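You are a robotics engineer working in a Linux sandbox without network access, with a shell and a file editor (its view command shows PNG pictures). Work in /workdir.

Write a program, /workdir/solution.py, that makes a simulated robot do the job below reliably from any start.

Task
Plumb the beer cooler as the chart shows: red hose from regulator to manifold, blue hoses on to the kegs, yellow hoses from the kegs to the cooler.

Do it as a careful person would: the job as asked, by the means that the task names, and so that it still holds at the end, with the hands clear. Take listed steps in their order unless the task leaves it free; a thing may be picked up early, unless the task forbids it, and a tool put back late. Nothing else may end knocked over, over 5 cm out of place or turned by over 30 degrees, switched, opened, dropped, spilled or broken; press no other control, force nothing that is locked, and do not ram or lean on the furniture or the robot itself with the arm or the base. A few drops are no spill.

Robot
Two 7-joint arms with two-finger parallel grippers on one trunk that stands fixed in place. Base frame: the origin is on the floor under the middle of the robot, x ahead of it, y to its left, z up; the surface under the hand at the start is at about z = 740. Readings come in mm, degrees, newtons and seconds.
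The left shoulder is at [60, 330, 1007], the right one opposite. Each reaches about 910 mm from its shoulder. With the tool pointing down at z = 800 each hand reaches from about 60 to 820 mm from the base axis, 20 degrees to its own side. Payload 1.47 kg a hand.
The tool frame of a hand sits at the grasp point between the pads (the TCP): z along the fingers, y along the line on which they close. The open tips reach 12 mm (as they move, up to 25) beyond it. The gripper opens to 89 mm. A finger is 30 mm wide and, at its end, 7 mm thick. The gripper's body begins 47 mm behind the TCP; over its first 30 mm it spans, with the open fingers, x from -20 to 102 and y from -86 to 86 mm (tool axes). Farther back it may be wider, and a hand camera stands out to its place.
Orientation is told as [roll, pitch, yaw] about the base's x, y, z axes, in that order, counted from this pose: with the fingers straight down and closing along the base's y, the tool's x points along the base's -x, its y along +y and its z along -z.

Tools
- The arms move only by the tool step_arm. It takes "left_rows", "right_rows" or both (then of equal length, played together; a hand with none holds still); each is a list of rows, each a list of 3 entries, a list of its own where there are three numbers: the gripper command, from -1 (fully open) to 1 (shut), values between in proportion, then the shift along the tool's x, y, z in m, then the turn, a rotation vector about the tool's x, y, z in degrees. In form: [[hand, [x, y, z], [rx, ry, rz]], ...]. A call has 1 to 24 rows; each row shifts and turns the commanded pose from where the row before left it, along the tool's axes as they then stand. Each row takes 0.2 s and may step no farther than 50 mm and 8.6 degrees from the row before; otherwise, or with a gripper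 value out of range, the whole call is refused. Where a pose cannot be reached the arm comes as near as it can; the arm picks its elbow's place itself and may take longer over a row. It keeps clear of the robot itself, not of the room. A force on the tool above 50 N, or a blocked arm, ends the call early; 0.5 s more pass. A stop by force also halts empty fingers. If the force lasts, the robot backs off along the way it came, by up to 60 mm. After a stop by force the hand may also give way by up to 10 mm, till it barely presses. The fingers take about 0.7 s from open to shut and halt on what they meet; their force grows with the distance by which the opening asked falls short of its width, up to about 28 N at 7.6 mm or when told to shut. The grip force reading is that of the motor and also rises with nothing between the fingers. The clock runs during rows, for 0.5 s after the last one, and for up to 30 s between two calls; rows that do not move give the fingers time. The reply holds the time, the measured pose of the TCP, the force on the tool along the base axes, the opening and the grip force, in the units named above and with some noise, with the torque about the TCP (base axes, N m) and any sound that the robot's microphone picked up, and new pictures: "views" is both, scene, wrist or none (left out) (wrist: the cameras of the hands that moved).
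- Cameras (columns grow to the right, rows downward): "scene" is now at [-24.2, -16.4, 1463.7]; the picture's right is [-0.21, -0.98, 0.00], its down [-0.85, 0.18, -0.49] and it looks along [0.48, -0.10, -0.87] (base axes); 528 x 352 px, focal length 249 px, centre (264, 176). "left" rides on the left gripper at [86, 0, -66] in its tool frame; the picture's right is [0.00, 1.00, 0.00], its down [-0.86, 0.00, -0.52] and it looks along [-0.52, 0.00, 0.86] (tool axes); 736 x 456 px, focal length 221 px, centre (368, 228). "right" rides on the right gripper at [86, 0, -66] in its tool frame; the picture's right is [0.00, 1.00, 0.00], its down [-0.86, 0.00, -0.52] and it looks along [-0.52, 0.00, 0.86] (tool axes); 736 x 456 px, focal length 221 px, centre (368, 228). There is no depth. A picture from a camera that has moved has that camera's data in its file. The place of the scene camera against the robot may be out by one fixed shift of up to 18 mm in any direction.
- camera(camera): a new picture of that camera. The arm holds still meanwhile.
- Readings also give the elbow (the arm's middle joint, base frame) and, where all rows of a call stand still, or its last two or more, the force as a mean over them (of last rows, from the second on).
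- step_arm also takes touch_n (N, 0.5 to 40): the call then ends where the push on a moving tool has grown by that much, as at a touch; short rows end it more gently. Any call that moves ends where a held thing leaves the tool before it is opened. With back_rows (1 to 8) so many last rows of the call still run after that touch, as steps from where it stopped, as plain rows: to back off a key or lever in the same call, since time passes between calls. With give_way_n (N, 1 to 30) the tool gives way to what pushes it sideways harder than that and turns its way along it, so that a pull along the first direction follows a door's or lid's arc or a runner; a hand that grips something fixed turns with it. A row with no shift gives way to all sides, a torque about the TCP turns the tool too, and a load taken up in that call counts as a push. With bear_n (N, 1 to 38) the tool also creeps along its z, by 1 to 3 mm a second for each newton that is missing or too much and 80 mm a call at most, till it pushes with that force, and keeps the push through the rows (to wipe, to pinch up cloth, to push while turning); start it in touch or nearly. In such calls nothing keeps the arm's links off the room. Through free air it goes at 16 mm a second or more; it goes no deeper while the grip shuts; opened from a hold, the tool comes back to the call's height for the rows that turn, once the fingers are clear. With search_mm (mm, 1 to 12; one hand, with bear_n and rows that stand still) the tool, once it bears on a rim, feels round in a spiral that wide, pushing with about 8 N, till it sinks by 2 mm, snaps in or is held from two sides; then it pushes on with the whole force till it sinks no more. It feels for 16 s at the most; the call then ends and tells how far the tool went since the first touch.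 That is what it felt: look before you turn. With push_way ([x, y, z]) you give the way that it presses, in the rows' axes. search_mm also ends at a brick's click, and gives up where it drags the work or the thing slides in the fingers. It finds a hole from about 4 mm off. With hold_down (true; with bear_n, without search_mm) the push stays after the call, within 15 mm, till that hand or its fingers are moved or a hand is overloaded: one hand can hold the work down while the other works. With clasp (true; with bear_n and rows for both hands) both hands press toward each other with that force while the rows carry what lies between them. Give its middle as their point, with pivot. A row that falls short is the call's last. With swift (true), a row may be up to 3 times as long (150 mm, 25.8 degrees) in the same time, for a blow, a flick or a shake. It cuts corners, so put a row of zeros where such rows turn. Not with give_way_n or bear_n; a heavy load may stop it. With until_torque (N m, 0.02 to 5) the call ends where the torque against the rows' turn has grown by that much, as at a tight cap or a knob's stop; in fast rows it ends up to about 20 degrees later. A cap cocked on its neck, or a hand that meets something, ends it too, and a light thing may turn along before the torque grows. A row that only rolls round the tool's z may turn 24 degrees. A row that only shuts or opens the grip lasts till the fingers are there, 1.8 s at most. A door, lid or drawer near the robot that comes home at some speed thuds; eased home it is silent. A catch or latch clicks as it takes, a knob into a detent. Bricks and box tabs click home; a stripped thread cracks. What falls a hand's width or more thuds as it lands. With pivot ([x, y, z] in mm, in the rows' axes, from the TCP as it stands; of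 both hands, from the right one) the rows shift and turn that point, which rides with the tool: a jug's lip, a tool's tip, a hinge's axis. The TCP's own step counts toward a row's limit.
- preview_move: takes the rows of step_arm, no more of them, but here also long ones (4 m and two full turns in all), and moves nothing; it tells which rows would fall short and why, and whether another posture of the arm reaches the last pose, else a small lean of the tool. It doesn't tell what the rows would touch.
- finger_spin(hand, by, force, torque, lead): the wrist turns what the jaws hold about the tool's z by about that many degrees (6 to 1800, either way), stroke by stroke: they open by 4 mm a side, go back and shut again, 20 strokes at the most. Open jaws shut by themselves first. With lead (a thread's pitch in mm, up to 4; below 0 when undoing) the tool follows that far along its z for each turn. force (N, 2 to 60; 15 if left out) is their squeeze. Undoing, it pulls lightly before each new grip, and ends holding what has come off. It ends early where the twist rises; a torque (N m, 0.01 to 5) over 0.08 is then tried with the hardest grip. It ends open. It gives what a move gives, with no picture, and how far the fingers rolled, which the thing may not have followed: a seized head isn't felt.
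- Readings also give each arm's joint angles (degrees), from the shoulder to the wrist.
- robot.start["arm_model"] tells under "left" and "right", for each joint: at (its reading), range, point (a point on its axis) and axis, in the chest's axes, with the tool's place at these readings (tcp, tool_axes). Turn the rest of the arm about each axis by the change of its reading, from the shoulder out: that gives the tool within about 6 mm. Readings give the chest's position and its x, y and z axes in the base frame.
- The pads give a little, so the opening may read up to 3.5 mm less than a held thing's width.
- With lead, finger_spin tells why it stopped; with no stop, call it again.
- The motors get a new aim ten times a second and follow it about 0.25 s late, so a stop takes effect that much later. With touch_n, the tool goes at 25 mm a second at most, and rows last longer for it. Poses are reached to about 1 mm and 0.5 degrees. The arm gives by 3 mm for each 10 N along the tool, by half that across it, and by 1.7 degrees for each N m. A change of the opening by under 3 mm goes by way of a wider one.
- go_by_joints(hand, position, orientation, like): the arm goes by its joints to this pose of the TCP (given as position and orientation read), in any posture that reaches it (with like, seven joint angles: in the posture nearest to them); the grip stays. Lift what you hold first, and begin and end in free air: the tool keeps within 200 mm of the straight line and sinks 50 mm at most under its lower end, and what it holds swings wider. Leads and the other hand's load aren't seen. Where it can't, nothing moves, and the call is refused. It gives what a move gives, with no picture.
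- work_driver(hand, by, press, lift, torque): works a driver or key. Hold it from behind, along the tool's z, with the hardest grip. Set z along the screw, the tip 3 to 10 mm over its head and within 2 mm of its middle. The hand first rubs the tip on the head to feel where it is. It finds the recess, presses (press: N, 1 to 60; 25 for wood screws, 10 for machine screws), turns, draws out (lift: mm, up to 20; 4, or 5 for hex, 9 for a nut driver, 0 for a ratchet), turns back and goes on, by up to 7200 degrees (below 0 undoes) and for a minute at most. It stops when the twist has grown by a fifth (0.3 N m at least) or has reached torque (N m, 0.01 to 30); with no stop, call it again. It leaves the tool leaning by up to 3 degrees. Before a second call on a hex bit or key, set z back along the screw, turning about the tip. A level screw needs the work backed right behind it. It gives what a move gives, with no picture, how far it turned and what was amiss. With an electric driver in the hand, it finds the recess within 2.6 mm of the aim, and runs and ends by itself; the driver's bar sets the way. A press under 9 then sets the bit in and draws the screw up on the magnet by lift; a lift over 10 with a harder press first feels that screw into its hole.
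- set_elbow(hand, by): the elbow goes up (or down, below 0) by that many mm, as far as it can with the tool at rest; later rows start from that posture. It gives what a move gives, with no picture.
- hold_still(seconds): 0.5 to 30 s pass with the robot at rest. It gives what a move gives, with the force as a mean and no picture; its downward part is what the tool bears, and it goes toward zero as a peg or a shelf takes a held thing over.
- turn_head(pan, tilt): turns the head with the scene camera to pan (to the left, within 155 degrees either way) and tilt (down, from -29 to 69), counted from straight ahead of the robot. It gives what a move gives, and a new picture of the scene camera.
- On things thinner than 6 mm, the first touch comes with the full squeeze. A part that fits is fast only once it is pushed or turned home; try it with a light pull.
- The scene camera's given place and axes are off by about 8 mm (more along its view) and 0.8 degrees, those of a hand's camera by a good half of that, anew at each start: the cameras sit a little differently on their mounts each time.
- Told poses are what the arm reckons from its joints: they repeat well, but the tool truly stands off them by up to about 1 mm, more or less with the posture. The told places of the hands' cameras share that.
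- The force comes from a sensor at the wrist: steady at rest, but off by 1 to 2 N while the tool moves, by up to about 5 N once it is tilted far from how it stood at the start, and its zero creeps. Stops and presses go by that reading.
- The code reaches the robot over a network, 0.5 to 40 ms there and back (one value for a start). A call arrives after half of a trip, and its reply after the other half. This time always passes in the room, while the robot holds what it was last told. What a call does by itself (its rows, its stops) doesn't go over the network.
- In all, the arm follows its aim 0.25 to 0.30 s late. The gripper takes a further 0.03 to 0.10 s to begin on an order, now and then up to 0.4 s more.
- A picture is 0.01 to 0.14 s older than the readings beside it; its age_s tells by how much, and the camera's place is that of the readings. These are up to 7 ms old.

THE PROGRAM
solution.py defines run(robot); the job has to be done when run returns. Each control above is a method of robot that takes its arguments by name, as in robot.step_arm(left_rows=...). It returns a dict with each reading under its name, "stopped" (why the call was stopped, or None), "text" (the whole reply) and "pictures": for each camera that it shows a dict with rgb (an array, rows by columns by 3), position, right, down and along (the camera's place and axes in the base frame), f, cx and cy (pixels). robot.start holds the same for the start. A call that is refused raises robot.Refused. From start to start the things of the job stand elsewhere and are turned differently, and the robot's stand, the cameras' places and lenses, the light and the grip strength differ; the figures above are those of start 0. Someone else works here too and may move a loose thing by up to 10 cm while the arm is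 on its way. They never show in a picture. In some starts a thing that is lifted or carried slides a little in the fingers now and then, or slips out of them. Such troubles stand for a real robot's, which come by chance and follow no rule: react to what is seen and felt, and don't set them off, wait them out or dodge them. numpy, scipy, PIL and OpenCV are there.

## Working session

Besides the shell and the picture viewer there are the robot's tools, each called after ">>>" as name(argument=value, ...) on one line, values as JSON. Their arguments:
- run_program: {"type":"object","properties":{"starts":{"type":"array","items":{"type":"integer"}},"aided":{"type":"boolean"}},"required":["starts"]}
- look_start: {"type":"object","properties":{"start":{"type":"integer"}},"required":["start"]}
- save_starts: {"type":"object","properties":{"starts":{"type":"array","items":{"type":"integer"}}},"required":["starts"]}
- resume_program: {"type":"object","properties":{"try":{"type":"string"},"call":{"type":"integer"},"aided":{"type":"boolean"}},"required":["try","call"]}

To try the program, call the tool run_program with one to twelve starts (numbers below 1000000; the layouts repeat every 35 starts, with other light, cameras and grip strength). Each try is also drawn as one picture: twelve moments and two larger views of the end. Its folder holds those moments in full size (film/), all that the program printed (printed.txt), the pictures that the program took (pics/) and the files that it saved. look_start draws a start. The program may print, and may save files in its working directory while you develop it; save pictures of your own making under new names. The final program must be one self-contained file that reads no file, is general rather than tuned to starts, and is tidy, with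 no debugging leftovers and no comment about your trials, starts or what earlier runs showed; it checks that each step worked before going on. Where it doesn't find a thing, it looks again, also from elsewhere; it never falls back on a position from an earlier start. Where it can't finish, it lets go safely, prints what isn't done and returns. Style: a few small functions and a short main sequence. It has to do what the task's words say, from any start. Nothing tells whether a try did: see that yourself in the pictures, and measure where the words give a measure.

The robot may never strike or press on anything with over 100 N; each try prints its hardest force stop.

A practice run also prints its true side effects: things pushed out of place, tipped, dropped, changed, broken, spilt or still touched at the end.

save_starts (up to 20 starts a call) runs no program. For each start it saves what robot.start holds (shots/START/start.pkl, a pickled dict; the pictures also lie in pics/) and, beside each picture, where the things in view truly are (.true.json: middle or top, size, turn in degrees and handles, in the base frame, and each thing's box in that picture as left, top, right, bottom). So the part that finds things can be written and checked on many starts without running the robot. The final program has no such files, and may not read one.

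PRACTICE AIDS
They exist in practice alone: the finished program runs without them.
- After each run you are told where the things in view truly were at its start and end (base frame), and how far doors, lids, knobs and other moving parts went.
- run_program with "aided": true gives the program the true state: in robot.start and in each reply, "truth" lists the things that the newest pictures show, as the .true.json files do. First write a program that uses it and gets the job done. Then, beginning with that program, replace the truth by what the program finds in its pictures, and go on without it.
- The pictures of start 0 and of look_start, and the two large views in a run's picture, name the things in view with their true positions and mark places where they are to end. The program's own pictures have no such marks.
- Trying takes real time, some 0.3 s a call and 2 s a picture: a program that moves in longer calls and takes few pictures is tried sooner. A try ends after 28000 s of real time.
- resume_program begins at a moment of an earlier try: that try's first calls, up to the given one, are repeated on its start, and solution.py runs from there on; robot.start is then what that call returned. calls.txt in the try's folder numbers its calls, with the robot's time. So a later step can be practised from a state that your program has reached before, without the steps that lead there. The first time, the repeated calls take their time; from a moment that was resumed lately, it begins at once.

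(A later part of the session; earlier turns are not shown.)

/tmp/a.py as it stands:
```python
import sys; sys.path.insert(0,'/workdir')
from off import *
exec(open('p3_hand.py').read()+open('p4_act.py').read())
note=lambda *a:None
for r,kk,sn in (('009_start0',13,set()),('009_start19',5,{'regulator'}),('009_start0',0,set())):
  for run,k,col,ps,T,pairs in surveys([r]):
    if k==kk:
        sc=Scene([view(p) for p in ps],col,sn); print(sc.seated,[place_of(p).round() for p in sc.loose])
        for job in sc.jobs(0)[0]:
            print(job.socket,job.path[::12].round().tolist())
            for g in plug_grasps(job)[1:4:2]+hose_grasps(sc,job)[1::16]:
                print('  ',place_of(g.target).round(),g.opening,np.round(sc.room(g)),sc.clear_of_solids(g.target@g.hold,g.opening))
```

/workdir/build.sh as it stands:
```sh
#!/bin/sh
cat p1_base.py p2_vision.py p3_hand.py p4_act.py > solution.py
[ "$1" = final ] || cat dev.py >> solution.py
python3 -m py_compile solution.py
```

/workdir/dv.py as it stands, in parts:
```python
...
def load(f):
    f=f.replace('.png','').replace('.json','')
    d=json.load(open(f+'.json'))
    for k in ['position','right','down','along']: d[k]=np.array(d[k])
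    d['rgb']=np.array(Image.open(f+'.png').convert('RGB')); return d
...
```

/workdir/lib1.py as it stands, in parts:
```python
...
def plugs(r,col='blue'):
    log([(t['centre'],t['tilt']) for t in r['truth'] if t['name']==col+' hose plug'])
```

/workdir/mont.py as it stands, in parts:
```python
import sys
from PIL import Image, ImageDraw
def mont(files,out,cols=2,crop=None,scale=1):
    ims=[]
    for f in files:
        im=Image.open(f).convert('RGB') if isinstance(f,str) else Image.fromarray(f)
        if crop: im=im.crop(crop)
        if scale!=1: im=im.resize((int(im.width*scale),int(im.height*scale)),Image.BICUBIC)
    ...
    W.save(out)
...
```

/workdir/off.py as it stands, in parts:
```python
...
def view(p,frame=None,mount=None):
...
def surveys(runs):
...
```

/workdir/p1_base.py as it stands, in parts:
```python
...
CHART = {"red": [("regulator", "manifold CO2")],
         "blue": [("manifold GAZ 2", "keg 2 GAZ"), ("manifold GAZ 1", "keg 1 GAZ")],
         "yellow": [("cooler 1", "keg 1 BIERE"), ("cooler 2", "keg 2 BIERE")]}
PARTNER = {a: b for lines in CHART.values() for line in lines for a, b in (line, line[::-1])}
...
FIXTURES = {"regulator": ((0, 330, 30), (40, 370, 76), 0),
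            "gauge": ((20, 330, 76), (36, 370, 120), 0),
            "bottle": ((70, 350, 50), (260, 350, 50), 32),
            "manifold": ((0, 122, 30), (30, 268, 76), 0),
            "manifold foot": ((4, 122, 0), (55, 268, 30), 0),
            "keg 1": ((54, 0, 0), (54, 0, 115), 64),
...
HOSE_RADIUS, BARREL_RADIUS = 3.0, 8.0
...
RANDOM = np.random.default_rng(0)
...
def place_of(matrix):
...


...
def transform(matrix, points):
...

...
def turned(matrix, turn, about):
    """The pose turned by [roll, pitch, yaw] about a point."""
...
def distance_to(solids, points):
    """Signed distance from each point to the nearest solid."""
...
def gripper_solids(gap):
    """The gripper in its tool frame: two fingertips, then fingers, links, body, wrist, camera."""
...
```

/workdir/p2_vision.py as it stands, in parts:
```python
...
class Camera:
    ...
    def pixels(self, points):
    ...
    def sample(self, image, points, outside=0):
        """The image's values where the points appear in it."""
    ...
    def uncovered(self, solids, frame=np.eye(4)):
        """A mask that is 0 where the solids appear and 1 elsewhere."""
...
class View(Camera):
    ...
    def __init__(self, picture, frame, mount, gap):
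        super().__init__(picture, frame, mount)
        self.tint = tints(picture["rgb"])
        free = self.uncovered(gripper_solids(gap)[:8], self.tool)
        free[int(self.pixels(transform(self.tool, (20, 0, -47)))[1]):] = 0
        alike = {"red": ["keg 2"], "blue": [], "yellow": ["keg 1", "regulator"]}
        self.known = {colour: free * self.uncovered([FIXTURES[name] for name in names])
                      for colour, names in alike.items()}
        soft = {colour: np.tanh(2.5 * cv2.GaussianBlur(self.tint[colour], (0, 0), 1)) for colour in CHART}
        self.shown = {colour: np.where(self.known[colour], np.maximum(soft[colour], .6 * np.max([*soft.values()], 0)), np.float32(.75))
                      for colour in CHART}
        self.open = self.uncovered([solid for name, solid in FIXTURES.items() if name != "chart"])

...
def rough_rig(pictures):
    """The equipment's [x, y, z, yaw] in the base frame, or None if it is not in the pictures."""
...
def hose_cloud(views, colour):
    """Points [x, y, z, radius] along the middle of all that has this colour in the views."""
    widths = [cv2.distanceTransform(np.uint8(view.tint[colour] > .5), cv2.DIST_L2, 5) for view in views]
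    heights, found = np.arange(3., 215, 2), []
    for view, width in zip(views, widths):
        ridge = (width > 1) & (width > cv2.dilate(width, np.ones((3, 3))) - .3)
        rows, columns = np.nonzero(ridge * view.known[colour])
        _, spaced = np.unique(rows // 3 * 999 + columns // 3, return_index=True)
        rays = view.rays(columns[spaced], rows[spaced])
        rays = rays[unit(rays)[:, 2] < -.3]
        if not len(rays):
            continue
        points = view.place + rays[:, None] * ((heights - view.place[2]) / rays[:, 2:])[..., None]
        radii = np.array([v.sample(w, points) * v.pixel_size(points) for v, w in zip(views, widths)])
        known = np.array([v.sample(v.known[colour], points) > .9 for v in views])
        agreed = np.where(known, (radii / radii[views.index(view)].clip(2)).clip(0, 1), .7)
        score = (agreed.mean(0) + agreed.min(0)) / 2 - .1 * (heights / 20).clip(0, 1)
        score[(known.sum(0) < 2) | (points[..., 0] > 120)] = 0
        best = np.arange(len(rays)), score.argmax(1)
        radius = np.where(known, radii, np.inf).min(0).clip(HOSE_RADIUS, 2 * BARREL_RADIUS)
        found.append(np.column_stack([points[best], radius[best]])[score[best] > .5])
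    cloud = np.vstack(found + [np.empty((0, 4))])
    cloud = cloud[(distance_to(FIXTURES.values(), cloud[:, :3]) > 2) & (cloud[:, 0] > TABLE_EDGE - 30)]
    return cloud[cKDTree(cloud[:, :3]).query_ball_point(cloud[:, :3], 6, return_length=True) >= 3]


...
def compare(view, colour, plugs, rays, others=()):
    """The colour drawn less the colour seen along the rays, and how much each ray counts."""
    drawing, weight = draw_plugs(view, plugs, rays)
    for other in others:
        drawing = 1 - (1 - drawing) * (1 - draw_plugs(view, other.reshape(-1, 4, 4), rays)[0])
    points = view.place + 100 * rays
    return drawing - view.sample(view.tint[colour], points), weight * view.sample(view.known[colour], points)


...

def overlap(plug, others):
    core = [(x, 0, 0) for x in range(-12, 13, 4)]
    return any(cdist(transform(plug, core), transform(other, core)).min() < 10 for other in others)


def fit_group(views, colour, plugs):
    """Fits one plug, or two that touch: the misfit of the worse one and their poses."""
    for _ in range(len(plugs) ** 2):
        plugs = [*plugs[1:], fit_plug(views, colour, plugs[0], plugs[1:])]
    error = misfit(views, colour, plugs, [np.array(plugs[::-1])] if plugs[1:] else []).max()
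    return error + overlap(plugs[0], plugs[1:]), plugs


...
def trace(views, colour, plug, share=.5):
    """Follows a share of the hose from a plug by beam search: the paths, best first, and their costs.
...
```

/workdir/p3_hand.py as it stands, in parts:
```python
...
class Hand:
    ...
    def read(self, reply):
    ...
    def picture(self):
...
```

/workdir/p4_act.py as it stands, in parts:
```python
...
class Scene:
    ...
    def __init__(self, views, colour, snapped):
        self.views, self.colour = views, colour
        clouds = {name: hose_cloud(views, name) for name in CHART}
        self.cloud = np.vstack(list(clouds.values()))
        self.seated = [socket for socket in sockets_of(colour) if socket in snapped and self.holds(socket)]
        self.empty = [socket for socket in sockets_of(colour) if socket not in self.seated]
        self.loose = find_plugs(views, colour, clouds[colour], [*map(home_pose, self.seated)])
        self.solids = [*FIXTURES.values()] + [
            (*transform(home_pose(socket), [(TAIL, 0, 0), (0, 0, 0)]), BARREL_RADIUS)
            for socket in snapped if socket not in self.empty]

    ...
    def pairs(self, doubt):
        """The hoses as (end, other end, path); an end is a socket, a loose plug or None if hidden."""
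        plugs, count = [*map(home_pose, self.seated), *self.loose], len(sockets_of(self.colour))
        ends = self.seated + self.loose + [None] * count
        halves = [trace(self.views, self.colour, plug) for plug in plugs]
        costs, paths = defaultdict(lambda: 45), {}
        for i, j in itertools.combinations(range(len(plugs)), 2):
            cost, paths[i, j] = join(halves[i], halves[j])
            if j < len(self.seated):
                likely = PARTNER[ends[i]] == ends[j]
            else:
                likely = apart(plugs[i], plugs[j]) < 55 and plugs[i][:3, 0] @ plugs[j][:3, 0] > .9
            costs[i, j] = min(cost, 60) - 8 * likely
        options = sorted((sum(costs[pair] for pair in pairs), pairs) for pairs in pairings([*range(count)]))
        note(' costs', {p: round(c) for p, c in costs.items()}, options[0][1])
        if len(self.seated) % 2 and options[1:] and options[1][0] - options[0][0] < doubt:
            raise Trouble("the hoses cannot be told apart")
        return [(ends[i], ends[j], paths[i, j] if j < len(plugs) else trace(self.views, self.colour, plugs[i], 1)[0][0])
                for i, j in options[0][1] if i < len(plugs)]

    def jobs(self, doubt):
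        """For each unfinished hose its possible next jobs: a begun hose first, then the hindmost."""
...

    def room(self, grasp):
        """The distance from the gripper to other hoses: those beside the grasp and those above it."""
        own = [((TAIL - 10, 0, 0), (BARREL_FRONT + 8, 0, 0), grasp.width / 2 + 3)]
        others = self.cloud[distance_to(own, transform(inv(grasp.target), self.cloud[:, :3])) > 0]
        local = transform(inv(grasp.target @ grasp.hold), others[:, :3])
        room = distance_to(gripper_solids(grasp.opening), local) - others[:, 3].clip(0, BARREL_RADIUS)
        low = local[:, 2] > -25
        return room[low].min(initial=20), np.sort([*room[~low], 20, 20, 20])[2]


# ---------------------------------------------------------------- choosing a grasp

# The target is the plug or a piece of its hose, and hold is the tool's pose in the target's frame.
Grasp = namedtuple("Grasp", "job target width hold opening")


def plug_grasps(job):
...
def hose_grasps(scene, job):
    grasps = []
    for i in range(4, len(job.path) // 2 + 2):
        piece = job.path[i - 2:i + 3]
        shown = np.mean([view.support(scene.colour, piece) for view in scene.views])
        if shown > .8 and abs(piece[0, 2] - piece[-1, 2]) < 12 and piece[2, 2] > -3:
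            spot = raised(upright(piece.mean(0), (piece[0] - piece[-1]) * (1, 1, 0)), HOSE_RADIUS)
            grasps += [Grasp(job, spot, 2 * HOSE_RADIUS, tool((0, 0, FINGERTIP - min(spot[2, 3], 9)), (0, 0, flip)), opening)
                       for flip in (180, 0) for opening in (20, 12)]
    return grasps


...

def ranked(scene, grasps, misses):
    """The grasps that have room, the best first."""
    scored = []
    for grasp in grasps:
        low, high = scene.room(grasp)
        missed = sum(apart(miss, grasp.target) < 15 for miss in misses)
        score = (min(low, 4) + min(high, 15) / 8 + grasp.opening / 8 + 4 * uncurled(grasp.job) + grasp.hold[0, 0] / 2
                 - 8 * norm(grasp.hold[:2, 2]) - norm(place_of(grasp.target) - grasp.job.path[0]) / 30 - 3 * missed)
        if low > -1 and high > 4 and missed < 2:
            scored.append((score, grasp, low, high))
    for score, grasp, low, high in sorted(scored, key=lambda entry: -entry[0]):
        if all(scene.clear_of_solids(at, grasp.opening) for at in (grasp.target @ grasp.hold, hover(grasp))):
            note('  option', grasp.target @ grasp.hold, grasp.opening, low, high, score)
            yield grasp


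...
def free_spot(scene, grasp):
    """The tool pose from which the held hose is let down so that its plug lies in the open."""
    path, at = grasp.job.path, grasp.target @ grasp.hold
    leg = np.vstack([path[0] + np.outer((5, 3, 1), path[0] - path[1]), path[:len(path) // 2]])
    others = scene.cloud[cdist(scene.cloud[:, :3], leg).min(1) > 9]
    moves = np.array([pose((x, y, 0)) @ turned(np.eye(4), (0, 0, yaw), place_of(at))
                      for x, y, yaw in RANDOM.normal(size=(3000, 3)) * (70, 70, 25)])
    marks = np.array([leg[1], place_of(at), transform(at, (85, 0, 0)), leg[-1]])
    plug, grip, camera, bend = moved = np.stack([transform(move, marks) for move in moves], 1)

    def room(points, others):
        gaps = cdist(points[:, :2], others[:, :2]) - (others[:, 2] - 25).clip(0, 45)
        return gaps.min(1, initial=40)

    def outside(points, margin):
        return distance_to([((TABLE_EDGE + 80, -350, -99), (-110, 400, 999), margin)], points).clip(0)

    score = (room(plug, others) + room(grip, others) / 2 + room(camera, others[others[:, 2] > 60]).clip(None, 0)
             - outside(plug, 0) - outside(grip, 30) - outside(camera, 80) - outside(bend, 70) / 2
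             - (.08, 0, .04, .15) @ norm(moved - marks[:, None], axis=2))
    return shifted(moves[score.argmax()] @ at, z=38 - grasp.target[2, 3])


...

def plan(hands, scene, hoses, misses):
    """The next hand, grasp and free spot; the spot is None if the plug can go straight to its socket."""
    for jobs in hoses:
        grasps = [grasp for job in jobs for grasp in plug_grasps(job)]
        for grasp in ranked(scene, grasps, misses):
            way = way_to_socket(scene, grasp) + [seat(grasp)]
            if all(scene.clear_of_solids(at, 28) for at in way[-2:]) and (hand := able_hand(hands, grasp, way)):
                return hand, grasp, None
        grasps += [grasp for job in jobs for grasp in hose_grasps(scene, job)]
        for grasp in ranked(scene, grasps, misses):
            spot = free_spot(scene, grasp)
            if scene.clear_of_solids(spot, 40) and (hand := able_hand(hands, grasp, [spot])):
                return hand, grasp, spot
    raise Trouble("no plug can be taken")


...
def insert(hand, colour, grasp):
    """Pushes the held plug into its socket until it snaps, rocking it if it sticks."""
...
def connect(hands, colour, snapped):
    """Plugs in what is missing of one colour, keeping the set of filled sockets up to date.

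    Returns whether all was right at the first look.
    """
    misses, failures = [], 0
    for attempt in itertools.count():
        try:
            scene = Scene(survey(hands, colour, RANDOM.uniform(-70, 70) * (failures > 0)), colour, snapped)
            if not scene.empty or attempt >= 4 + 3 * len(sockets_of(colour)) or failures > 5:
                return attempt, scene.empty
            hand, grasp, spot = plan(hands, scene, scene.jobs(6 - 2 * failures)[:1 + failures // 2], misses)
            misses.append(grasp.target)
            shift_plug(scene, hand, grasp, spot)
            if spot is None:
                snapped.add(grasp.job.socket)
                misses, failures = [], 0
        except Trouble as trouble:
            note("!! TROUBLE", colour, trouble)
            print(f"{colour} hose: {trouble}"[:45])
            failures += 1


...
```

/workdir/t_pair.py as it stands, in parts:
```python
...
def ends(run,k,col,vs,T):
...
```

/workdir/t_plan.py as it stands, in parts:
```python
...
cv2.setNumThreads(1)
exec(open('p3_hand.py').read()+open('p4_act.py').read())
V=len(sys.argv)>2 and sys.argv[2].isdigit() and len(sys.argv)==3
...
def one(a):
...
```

```bash
cd /workdir && python3 - <<'E'
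s=open('p4_act.py').read()
s=s.replace('''        return [(ends[i], ends[j], paths[i, j] if j < len(plugs) else trace(self.views, self.colour, plugs[i], 1)[0][0])
''','''        return [(ends[i], ends[j], paths[i, j] if costs[i, j] < 45 else trace(self.views, self.colour, plugs[i], .85)[0][0])
''')
i=s.index('    def room(self'); j=s.index('# ---------------------------------------------------------------- choosing')
s=s[:i]+'''    def room(self, grasp):
        """The distance to other hoses: from the fingertips, and from the parts that could hook one."""
        path = grasp.job.path[norm(grasp.job.path - place_of(grasp.target), axis=1) < 40]
        core = transform(grasp.target, [(x, 0, 0) for x in range(-16, 21, 4)])
        own = (near(self.cloud, path, 7) | near(self.cloud, core, grasp.width / 2 + 2))
        local = transform(inv(grasp.target @ grasp.hold), self.cloud[~own, :3])
        room = distance_to(gripper_solids(grasp.opening), local) - self.cloud[~own, 3].clip(0, BARREL_RADIUS)
        return room[local[:, 2] > 0].min(initial=20), np.sort([*room[local[:, 2] < -25], 20, 20, 20])[2]


def near(cloud, points, reach):
    """Which of the cloud's points are near any of the points; heights count less, as they are less sure."""
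    return cdist(cloud[:, :3], points, w=(1, 1, .25)).min(1, initial=np.inf) < reach


'''+s[j:]
s=s.replace("others = scene.cloud[cdist(scene.cloud[:, :3], leg).min(1) > 9]","others = scene.cloud[~near(scene.cloud, leg, 9)]")
s=s.replace('''turned(np.eye(4), (0, 0, yaw), place_of(at))
                      for x, y, yaw in RANDOM.normal(size=(3000, 3)) * (70, 70, 25)])''','''turned(np.eye(4), (0, 0, yaw), leg[-1])
                      for x, y, yaw in RANDOM.normal(size=(3000, 3)) * (60, 60, 30)])''')
s=s.replace('''             - (.08, 0, .04, .15) @ norm(moved - marks[:, None], axis=2))
''','''             - (.06, 0, .03, .15) @ shifts + shifts[1].clip(0, 45) - stretch * (PARTNER[grasp.job.socket] in scene.seated))
''')
s=s.replace('''    def room(points, others):''','''    shifts = norm(moved - marks[:, None], axis=2)
    stretch = (norm(bend - path[-1], axis=1) - norm(leg[-1] - path[-1])).clip(0)

    def room(points, others):''').replace("for move in moves], 1)\n\n","for move in moves], 1)\n")
s=s.replace("< 12 and piece[2, 2] > -3:","< 12 and -3 < piece[2, 2] < 60:")
s=s.replace("def ranked(scene, grasps, misses):","def ranked(scene, grasps, misses, squeeze):").replace("if low > -1 and high > 4","if low > -squeeze and high > 4")
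s=s.replace("def plan(hands, scene, hoses, misses):","def plan(hands, scene, misses, failures):").replace("    for jobs in hoses:\n","    for jobs in scene.jobs(doubt=6 - 2 * failures)[:1 + failures // 2]:\n")
s=s.replace("ranked(scene, grasps, misses):","ranked(scene, grasps, misses, squeeze=1 + failures):").replace("plan(hands, scene, scene.jobs(6 - 2 * failures)[:1 + failures // 2], misses)","plan(hands, scene, misses, failures)")
open('p4_act.py','w').write(s)
s=open('p2_vision.py').read()
i=s.index('        self.known = {'); j=s.index('        self.open =')
s=s[:i]+'''        self.known, self.unhidden, self.shown = {}, {}, {}
        for colour, names in alike.items():
            other = np.max([self.tint[name] for name in CHART if name != colour], 0)
            shown = np.maximum(np.tanh(2.5 * cv2.GaussianBlur(self.tint[colour], (0, 0), 1)), .6 * other)
            self.known[colour] = free * self.uncovered([FIXTURES[name] for name in names])
            self.unhidden[colour] = self.known[colour] * (1 - other)
            self.shown[colour] = .75 + self.known[colour] * (shown - .75)
'''+s[j:]
s=s.replace("weight * view.sample(view.known[colour], points)","weight * view.sample(view.unhidden[colour], points)")
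open('p2_vision.py','w').write(s)
E
./build.sh; export OMP_NUM_THREADS=1; python3 t_plan.py 009_start0 0 2 6 13 && cp v/m.png /tmp/1.png; python3 t_plan.py 009_start19 5 18 && cp v/m.png /tmp/2.png; python3 -c "
from mont import mont
mont(['/tmp/1.png','/tmp/2.png'],'v/m.png',1)"
```

```text
multiprocessing.pool.RemoteTraceback: 
"""
Traceback (most recent call last):
  File "/workdir/t_plan.py", line 21, in one
    h,g,spot=plan(hands,sc,sc.jobs(6)[:1],[]); lab=f'{h.side[0]} {g.job.socket} {g.opening} {uncurled(g.job)}'
             ~~~~^^^^^^^^^^^^^^^^^^^^^^^^^^^^
  File "<string>", line 341, in plan
TypeError: unsupported operand type(s) for -: 'int' and 'list'
"""

The above exception was the direct cause of the following exception:

Traceback (most recent call last):
  File "/workdir/t_plan.py", line 31, in <module>
    Rs=Pool(2).map(one,S,1); print(len(Rs)); mont([im for im,plain in Rs if not plain or sys.argv[2:]][:30],'v/m.png',5 if len(Rs)>4 else len(Rs))
TypeError: unsupported operand type(s) for -: 'int' and 'list'
multiprocessing.pool.RemoteTraceback: 
"""
Traceback (most recent call last):
  File "/workdir/t_plan.py", line 21, in one
    h,g,spot=plan(hands,sc,sc.jobs(6)[:1],[]); lab=f'{h.side[0]} {g.job.socket} {g.opening} {uncurled(g.job)}'
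             ~~~~^^^^^^^^^^^^^^^^^^^^^^^^^^^^
  File "<string>", line 341, in plan
TypeError: unsupported operand type(s) for -: 'int' and 'list'
"""

The above exception was the direct cause of the following exception:

Traceback (most recent call last):
  File "/workdir/t_plan.py", line 31, in <module>
    Rs=Pool(2).map(one,S,1); print(len(Rs)); mont([im for im,plain in Rs if not plain or sys.argv[2:]][:30],'v/m.png',5 if len(Rs)>4 else len(Rs))
TypeError: unsupported operand type(s) for -: 'int' and 'list'
Traceback (most recent call last):
  File "<string>", line 3, in <module>
    mont(['/tmp/1.png','/tmp/2.png'],'v/m.png',1)
    ~~~~^^^^^^^^^^^^^^^^^^^^^^^^^^^^^^^^^^^^^^^^^
  File "/workdir/mont.py", line 6, in mont
    im=Image.open(f).convert('RGB') if isinstance(f,str) else Image.fromarray(f)
       ~~~~~~~~~~^^^
FileNotFoundError: [Errno 2] No such file or directory: '/tmp/1.png'
```

View /workdir/v/m.png

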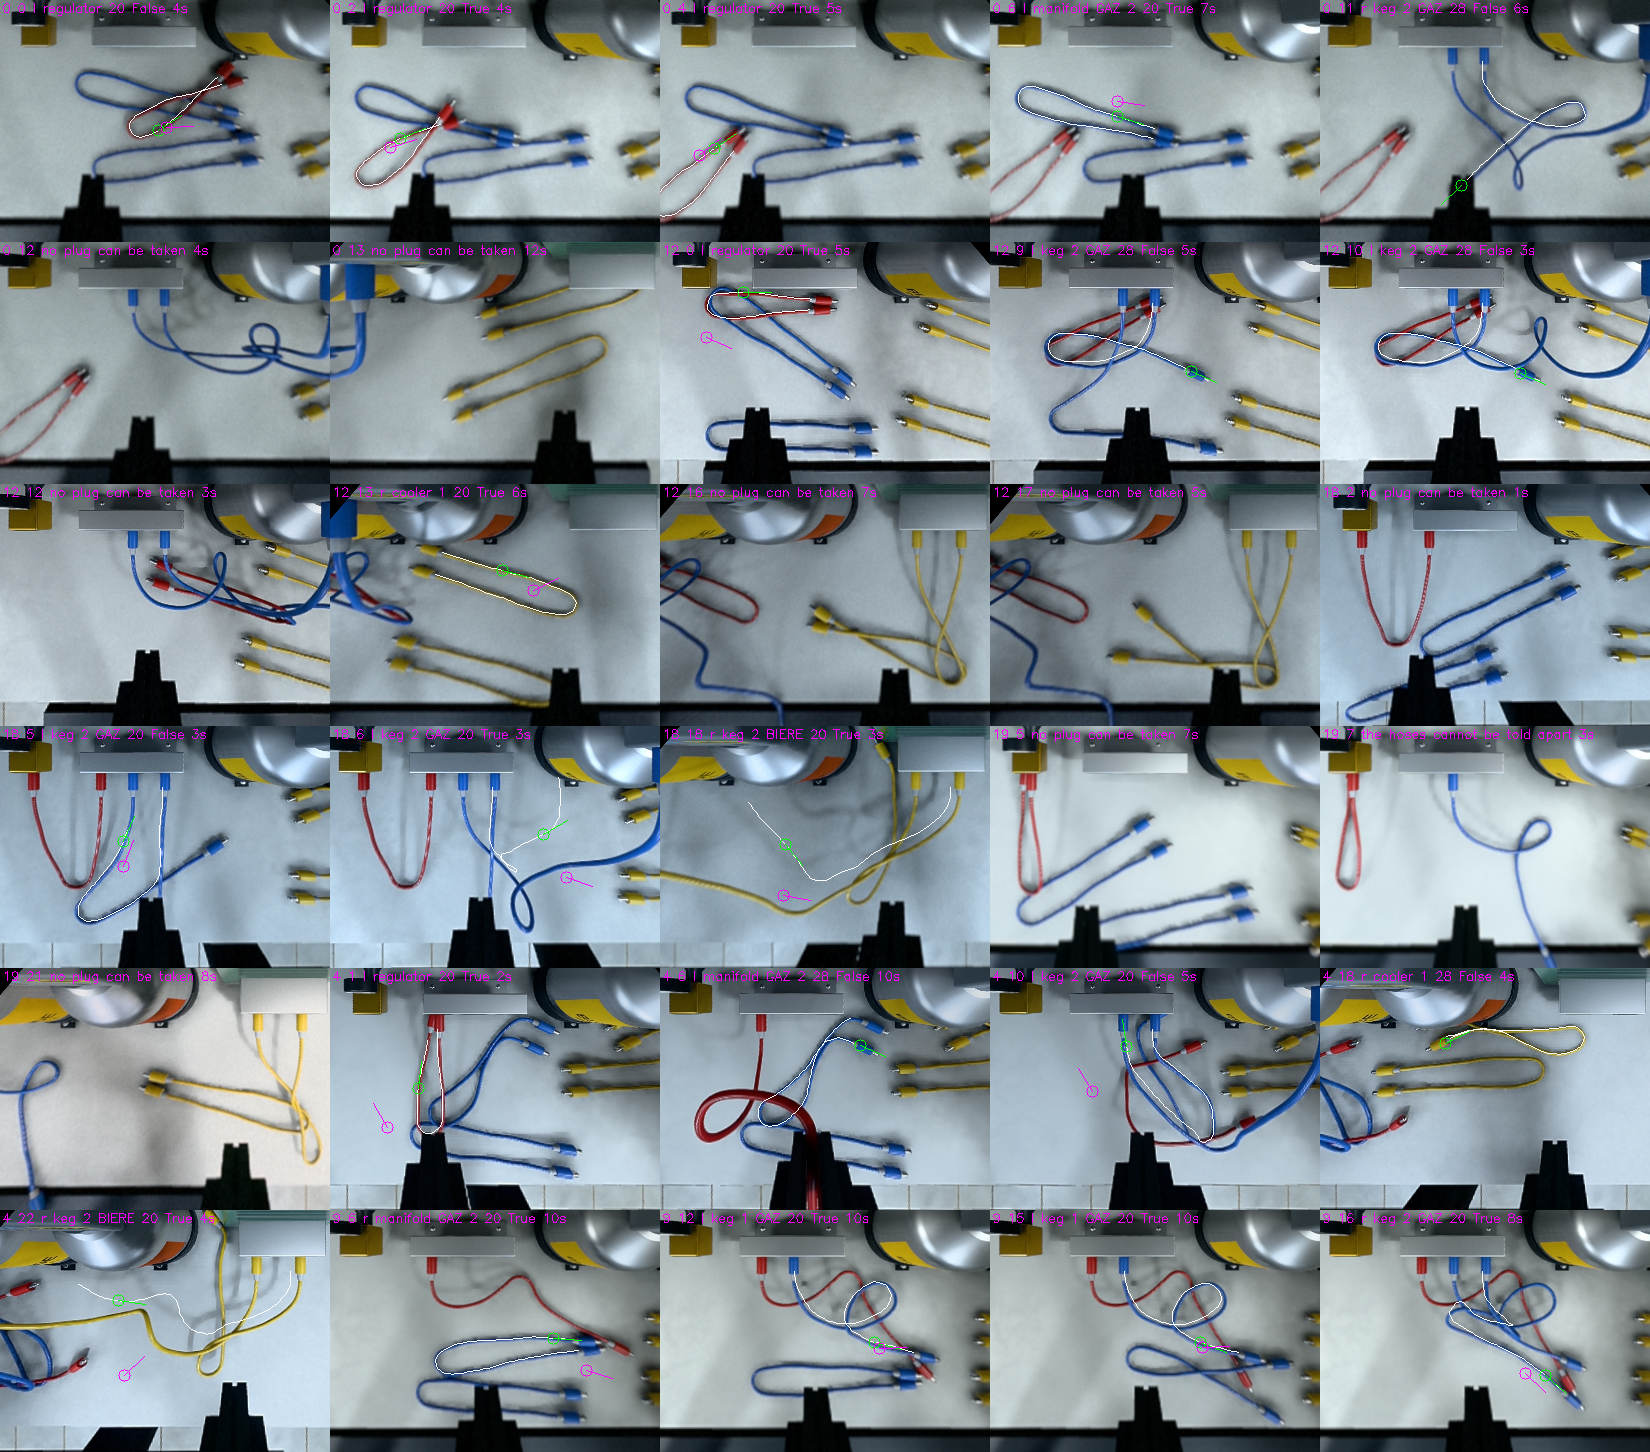

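```bash
cd /workdir && sed -i 's/plan(hands,sc,sc.jobs(6)\[:1\],\[\])/plan(hands,sc,[],0)/' t_plan.py && export OMP_NUM_THREADS=1 && python3 t_plan.py 009_start0 0 2 6 13 2>&1 | tail -3 && cp v/m.png /tmp/1.png && python3 t_plan.py 009_start19 5 18 2>&1 | tail -3 && cp v/m.png /tmp/2.png && python3 -c "
from mont import mont
mont(['/tmp/1.png','/tmp/2.png'],'v/m.png',1)"
```

```text
4
2
```

View /workdir/v/m.png

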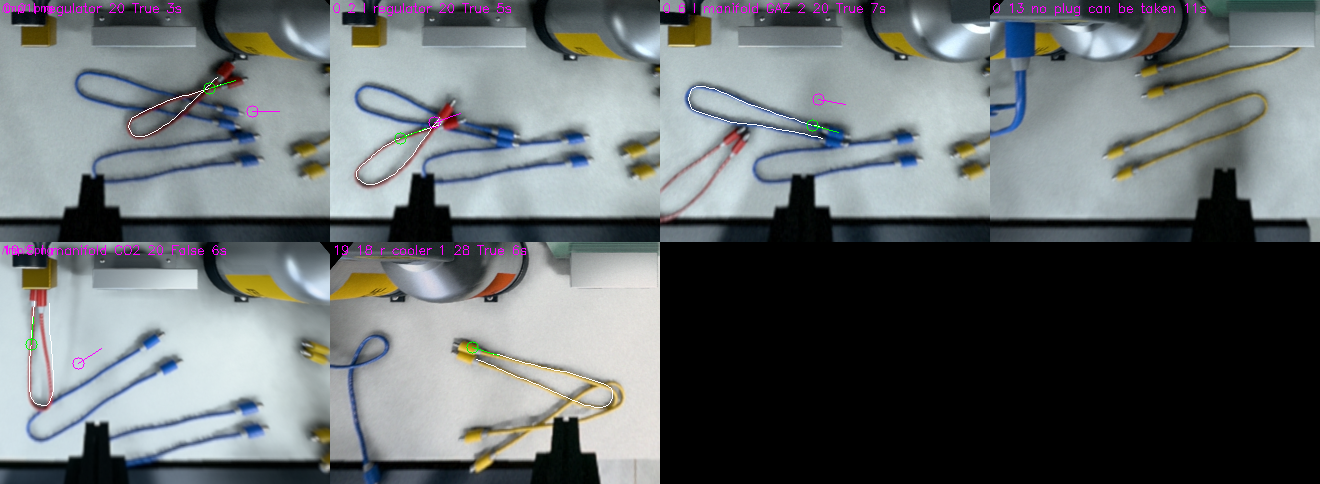

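```bash
cd /workdir && python3 - <<'E'
s=open('p4_act.py').read()
s=s.replace("        self.cloud = np.vstack(list(clouds.values()))\n","")
s=s.replace('''        self.solids = [*FIXTURES''','''        barrels = [np.insert(core(plug), 3, BARREL_RADIUS, axis=1) for plug in self.loose]
        self.cloud = np.vstack([*clouds.values(), *barrels])
        self.solids = [*FIXTURES''')
s=s.replace('''        core = transform(grasp.target, [(x, 0, 0) for x in range(-16, 21, 4)])
        own = (near(self.cloud, path, 7) | near(self.cloud, core, grasp.width / 2 + 2))
''','''        own = near(self.cloud, path, 7) | near(self.cloud, core(grasp.target), grasp.width / 2 + 2)
''').replace("self.cloud[~own, 3].clip(0, BARREL_RADIUS)","self.cloud[~own, 3]")
s=s.replace("    score = (room(plug, others) + room(grip","    score = (room(plug, others) + room(plug - bend + leg[-1], path[-20:]) + room(grip")
open('p4_act.py','w').write(s)
s=open('p2_vision.py').read()
i=s.index('def overlap'); j=s.index('def fit_group')
s=s[:i]+'''def core(plug):
    """Points along the axis of a plug's barrel."""
    return transform(plug, [(x, 0, 0) for x in range(-12, 13, 4)])


def overlap(plug, others):
    return any(cdist(core(plug), core(other)).min() < 10 for other in others)


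'''+s[j:]
s=s.replace("clip(HOSE_RADIUS, 2 * BARREL_RADIUS)","clip(HOSE_RADIUS, BARREL_RADIUS)")
open('p2_vision.py','w').write(s)
E
sed -i "s/,('009_start19',5,{'regulator'}),('009_start0',0,set()))/,)/; s/\[1::16\]/[2::8]/" /tmp/a.py; python3 /tmp/a.py
```

```text
[] [array([-193., -114.,    8.]), array([-232., -130.,    8.]), array([ -48., -173.,    9.])]
cooler 1 [[-42.0, -190.0, 7.0], [-22.0, -259.0, 7.0], [4.0, -326.0, 9.0], [35.0, -391.0, 12.0], [82.0, -443.0, 25.0], [134.0, -488.0, 45.0], [187.0, -533.0, 65.0]]
   [ -48. -173.    9.] 22 [ 10. -16.] False
   [ -48. -173.    9.] 22 [ 10. -12.] False
   [ -18. -270.    7.] 20 [ 20. -26.] False
   [ -13. -281.    7.] 20 [ 20. -25.] False
   [  -9. -292.    8.] 20 [ 20. -19.] False
   [  -5. -304.    8.] 20 [ 20. -15.] False
   [  -1. -315.    9.] 20 [20. -9.] False
cooler 1 [[204.0, -549.0, 72.0], [152.0, -503.0, 52.0], [99.0, -458.0, 32.0], [49.0, -410.0, 14.0], [12.0, -348.0, 10.0], [-13.0, -281.0, 7.0], [-35.0, -213.0, 6.0]]
```

```bash
cd /workdir && cat > t_cloud.py <<'E'
from off import *
for run,k,col,ps,T,pairs in surveys([sys.argv[1]]):
    if k==int(sys.argv[2]):
        vs=[view(p) for p in ps]; ims=[v.picture['rgb'].copy() for v in vs]
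        for c in CHART:
            cl=hose_cloud(vs,c); hi=cl[cl[:,2]>50]; print(c,len(cl),len(hi))
            for v,im in zip(vs,ims):
                for p,q in zip(v.pixels(cl[:,:3]),cl):
                    if c==col or q[2]>50: cv2.circle(im,p.round().astype(int),1 if q[2]>50 or q[3]>5.3 else 0,{'red':(255,0,255),'blue':(0,255,255),'yellow':(255,255,255)}[c] if q[2]>50 else (0,255,0),-1)
        mont(ims,'v/m.png',2)
E
python3 t_cloud.py 009_start0 13
```

```text
red 66 0
blue 536 387
yellow 863 21
```

View /workdir/v/m.png

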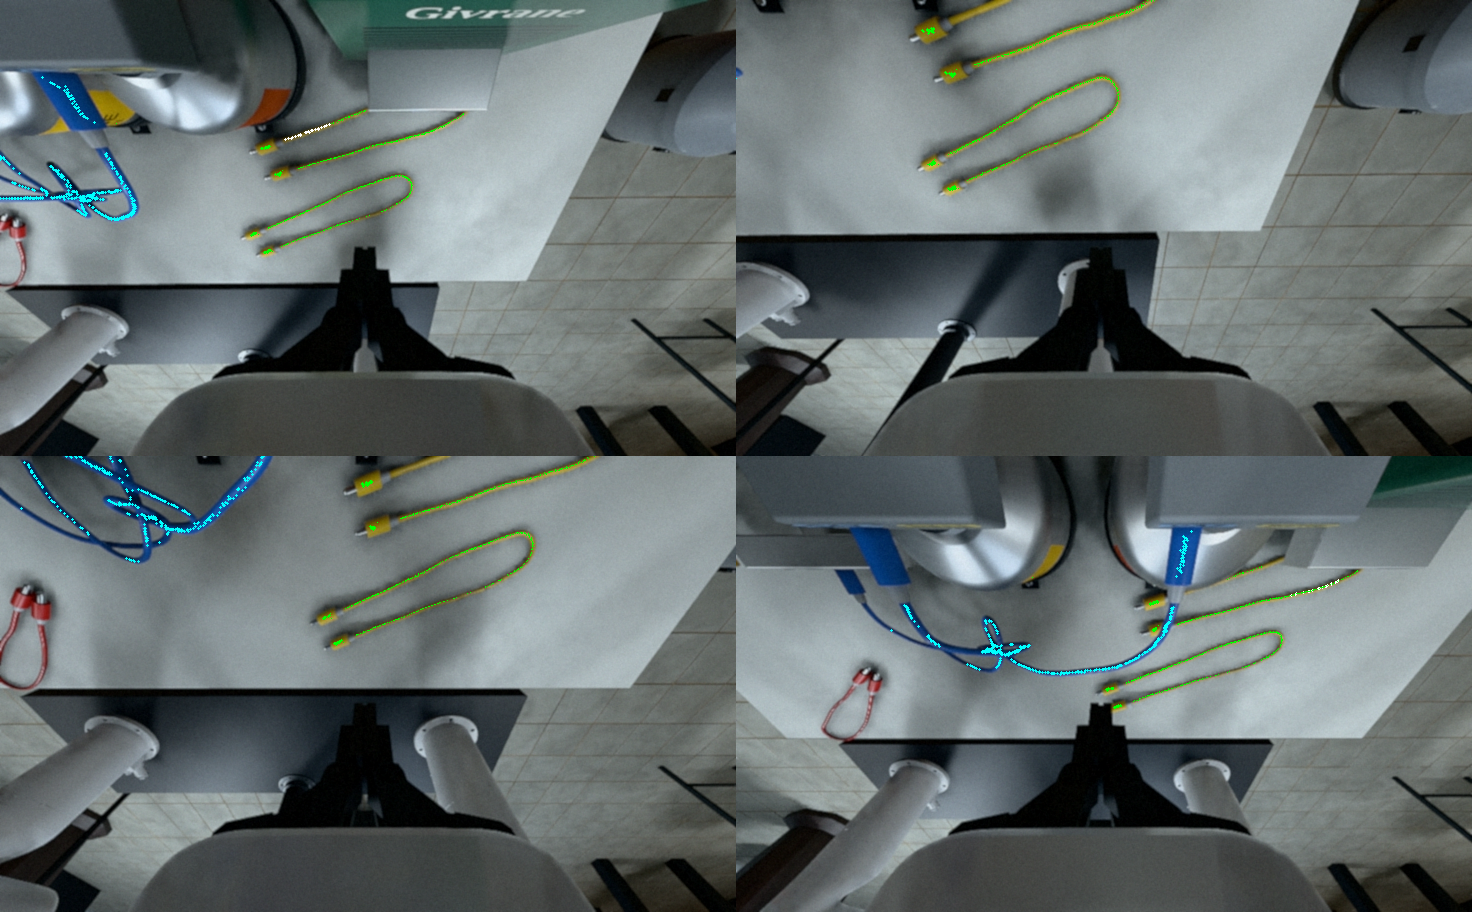

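```bash
cd /workdir && python3 - <<'E'
s=open('p2_vision.py').read()
s=s.replace("radius = np.where(known, radii, np.inf).min(0).clip(HOSE_RADIUS, BARREL_RADIUS)","radius = (np.sort(np.where(known, radii, np.inf), 0)[1] - .7).clip(HOSE_RADIUS, BARREL_RADIUS)")
open('p2_vision.py','w').write(s)
E
./build.sh; cat t_cal.py | head -30; cat > /tmp/b.py <<'E'
import sys; sys.path.insert(0,'/workdir')
from off import *
for f in sorted(glob.glob('runs/009*/cal.pkl')):
    (shots,rig),r=pickle.load(open(f,'rb')); print(f,rig,rough_rig([shots[0][1]]),rough_rig([shots[0][1],shots[7][1]]))
E
python3 /tmp/b.py
```

```text
from off import *
for run in sys.argv[1:]:
    (shots,rig),(frame,mounts)=pickle.load(open(f'runs/{run}/cal.pkl','rb'))
    P=pics(run)
    def show(frame,mounts,shots):
        print(place_of(inv(frame)),round(bearing(frame[0]),2),*[np.r_[place_of(m),turn_between(np.eye(4),m)] for m in mounts])
        S=np.array(list(SOCKETS.values()),float)
        for h,p in shots:
            c=Camera(p,frame,mounts[h]); print('  ',h,' '.join('    .     ' if (q:=find_hole(c,s,5)) is None else '%4.1f,%4.1f|'%tuple(q-c.pixels(s)) for s in S))
    extra=[(h,view(p).picture) for h,side in enumerate(('left','right')) for p in [p for p in P.values() if p['side']==side and p['gap']<3][:4]+[p for p in P.values() if p['side']==side and 13<p['gap']<19][:4]]
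    show(frame,mounts,shots+extra)
    f2,m2=fit_rig(shots+extra,rig); show(f2,m2,[])
    for f,m in ((frame,mounts),(f2,m2)):
        for h,side in enumerate(('left','right')):
            vs=[view(p,f,m[h]) for p in P.values() if p['side']==side and p['gap']<3][:4]; col=['blue','yellow'][h]
            print(np.array([p[2,3] for p in find_plugs(vs,col,hose_cloud(vs,col))]))
runs/009_start0/cal.pkl [494.   -8.  740.    1.5] [498.  -4. 740.   0.] [494.   -8.  740.    1.5]
runs/009_start12/cal.pkl [498.  96. 740.   0.] [486. 108. 740.   0.] [498. 108. 740.   0.]
runs/009_start18/cal.pkl [598.  96. 740.   0.] [598.  96. 740.   0.] [598.  96. 740.   0.]
runs/009_start19/cal.pkl [ 502. -100.  740.    0.] [502. -96. 740.   0.] [502.  -92.  740.   -1.5]
runs/009_start4/cal.pkl [598. -44. 740.   0.] [586.  -44.  740.    1.5] [598. -48. 740.   0.]
runs/009_start9/cal.pkl [498.  -92.  740.    1.5] [494. -96. 740.   0.] [498.  -92.  740.    1.5]
```

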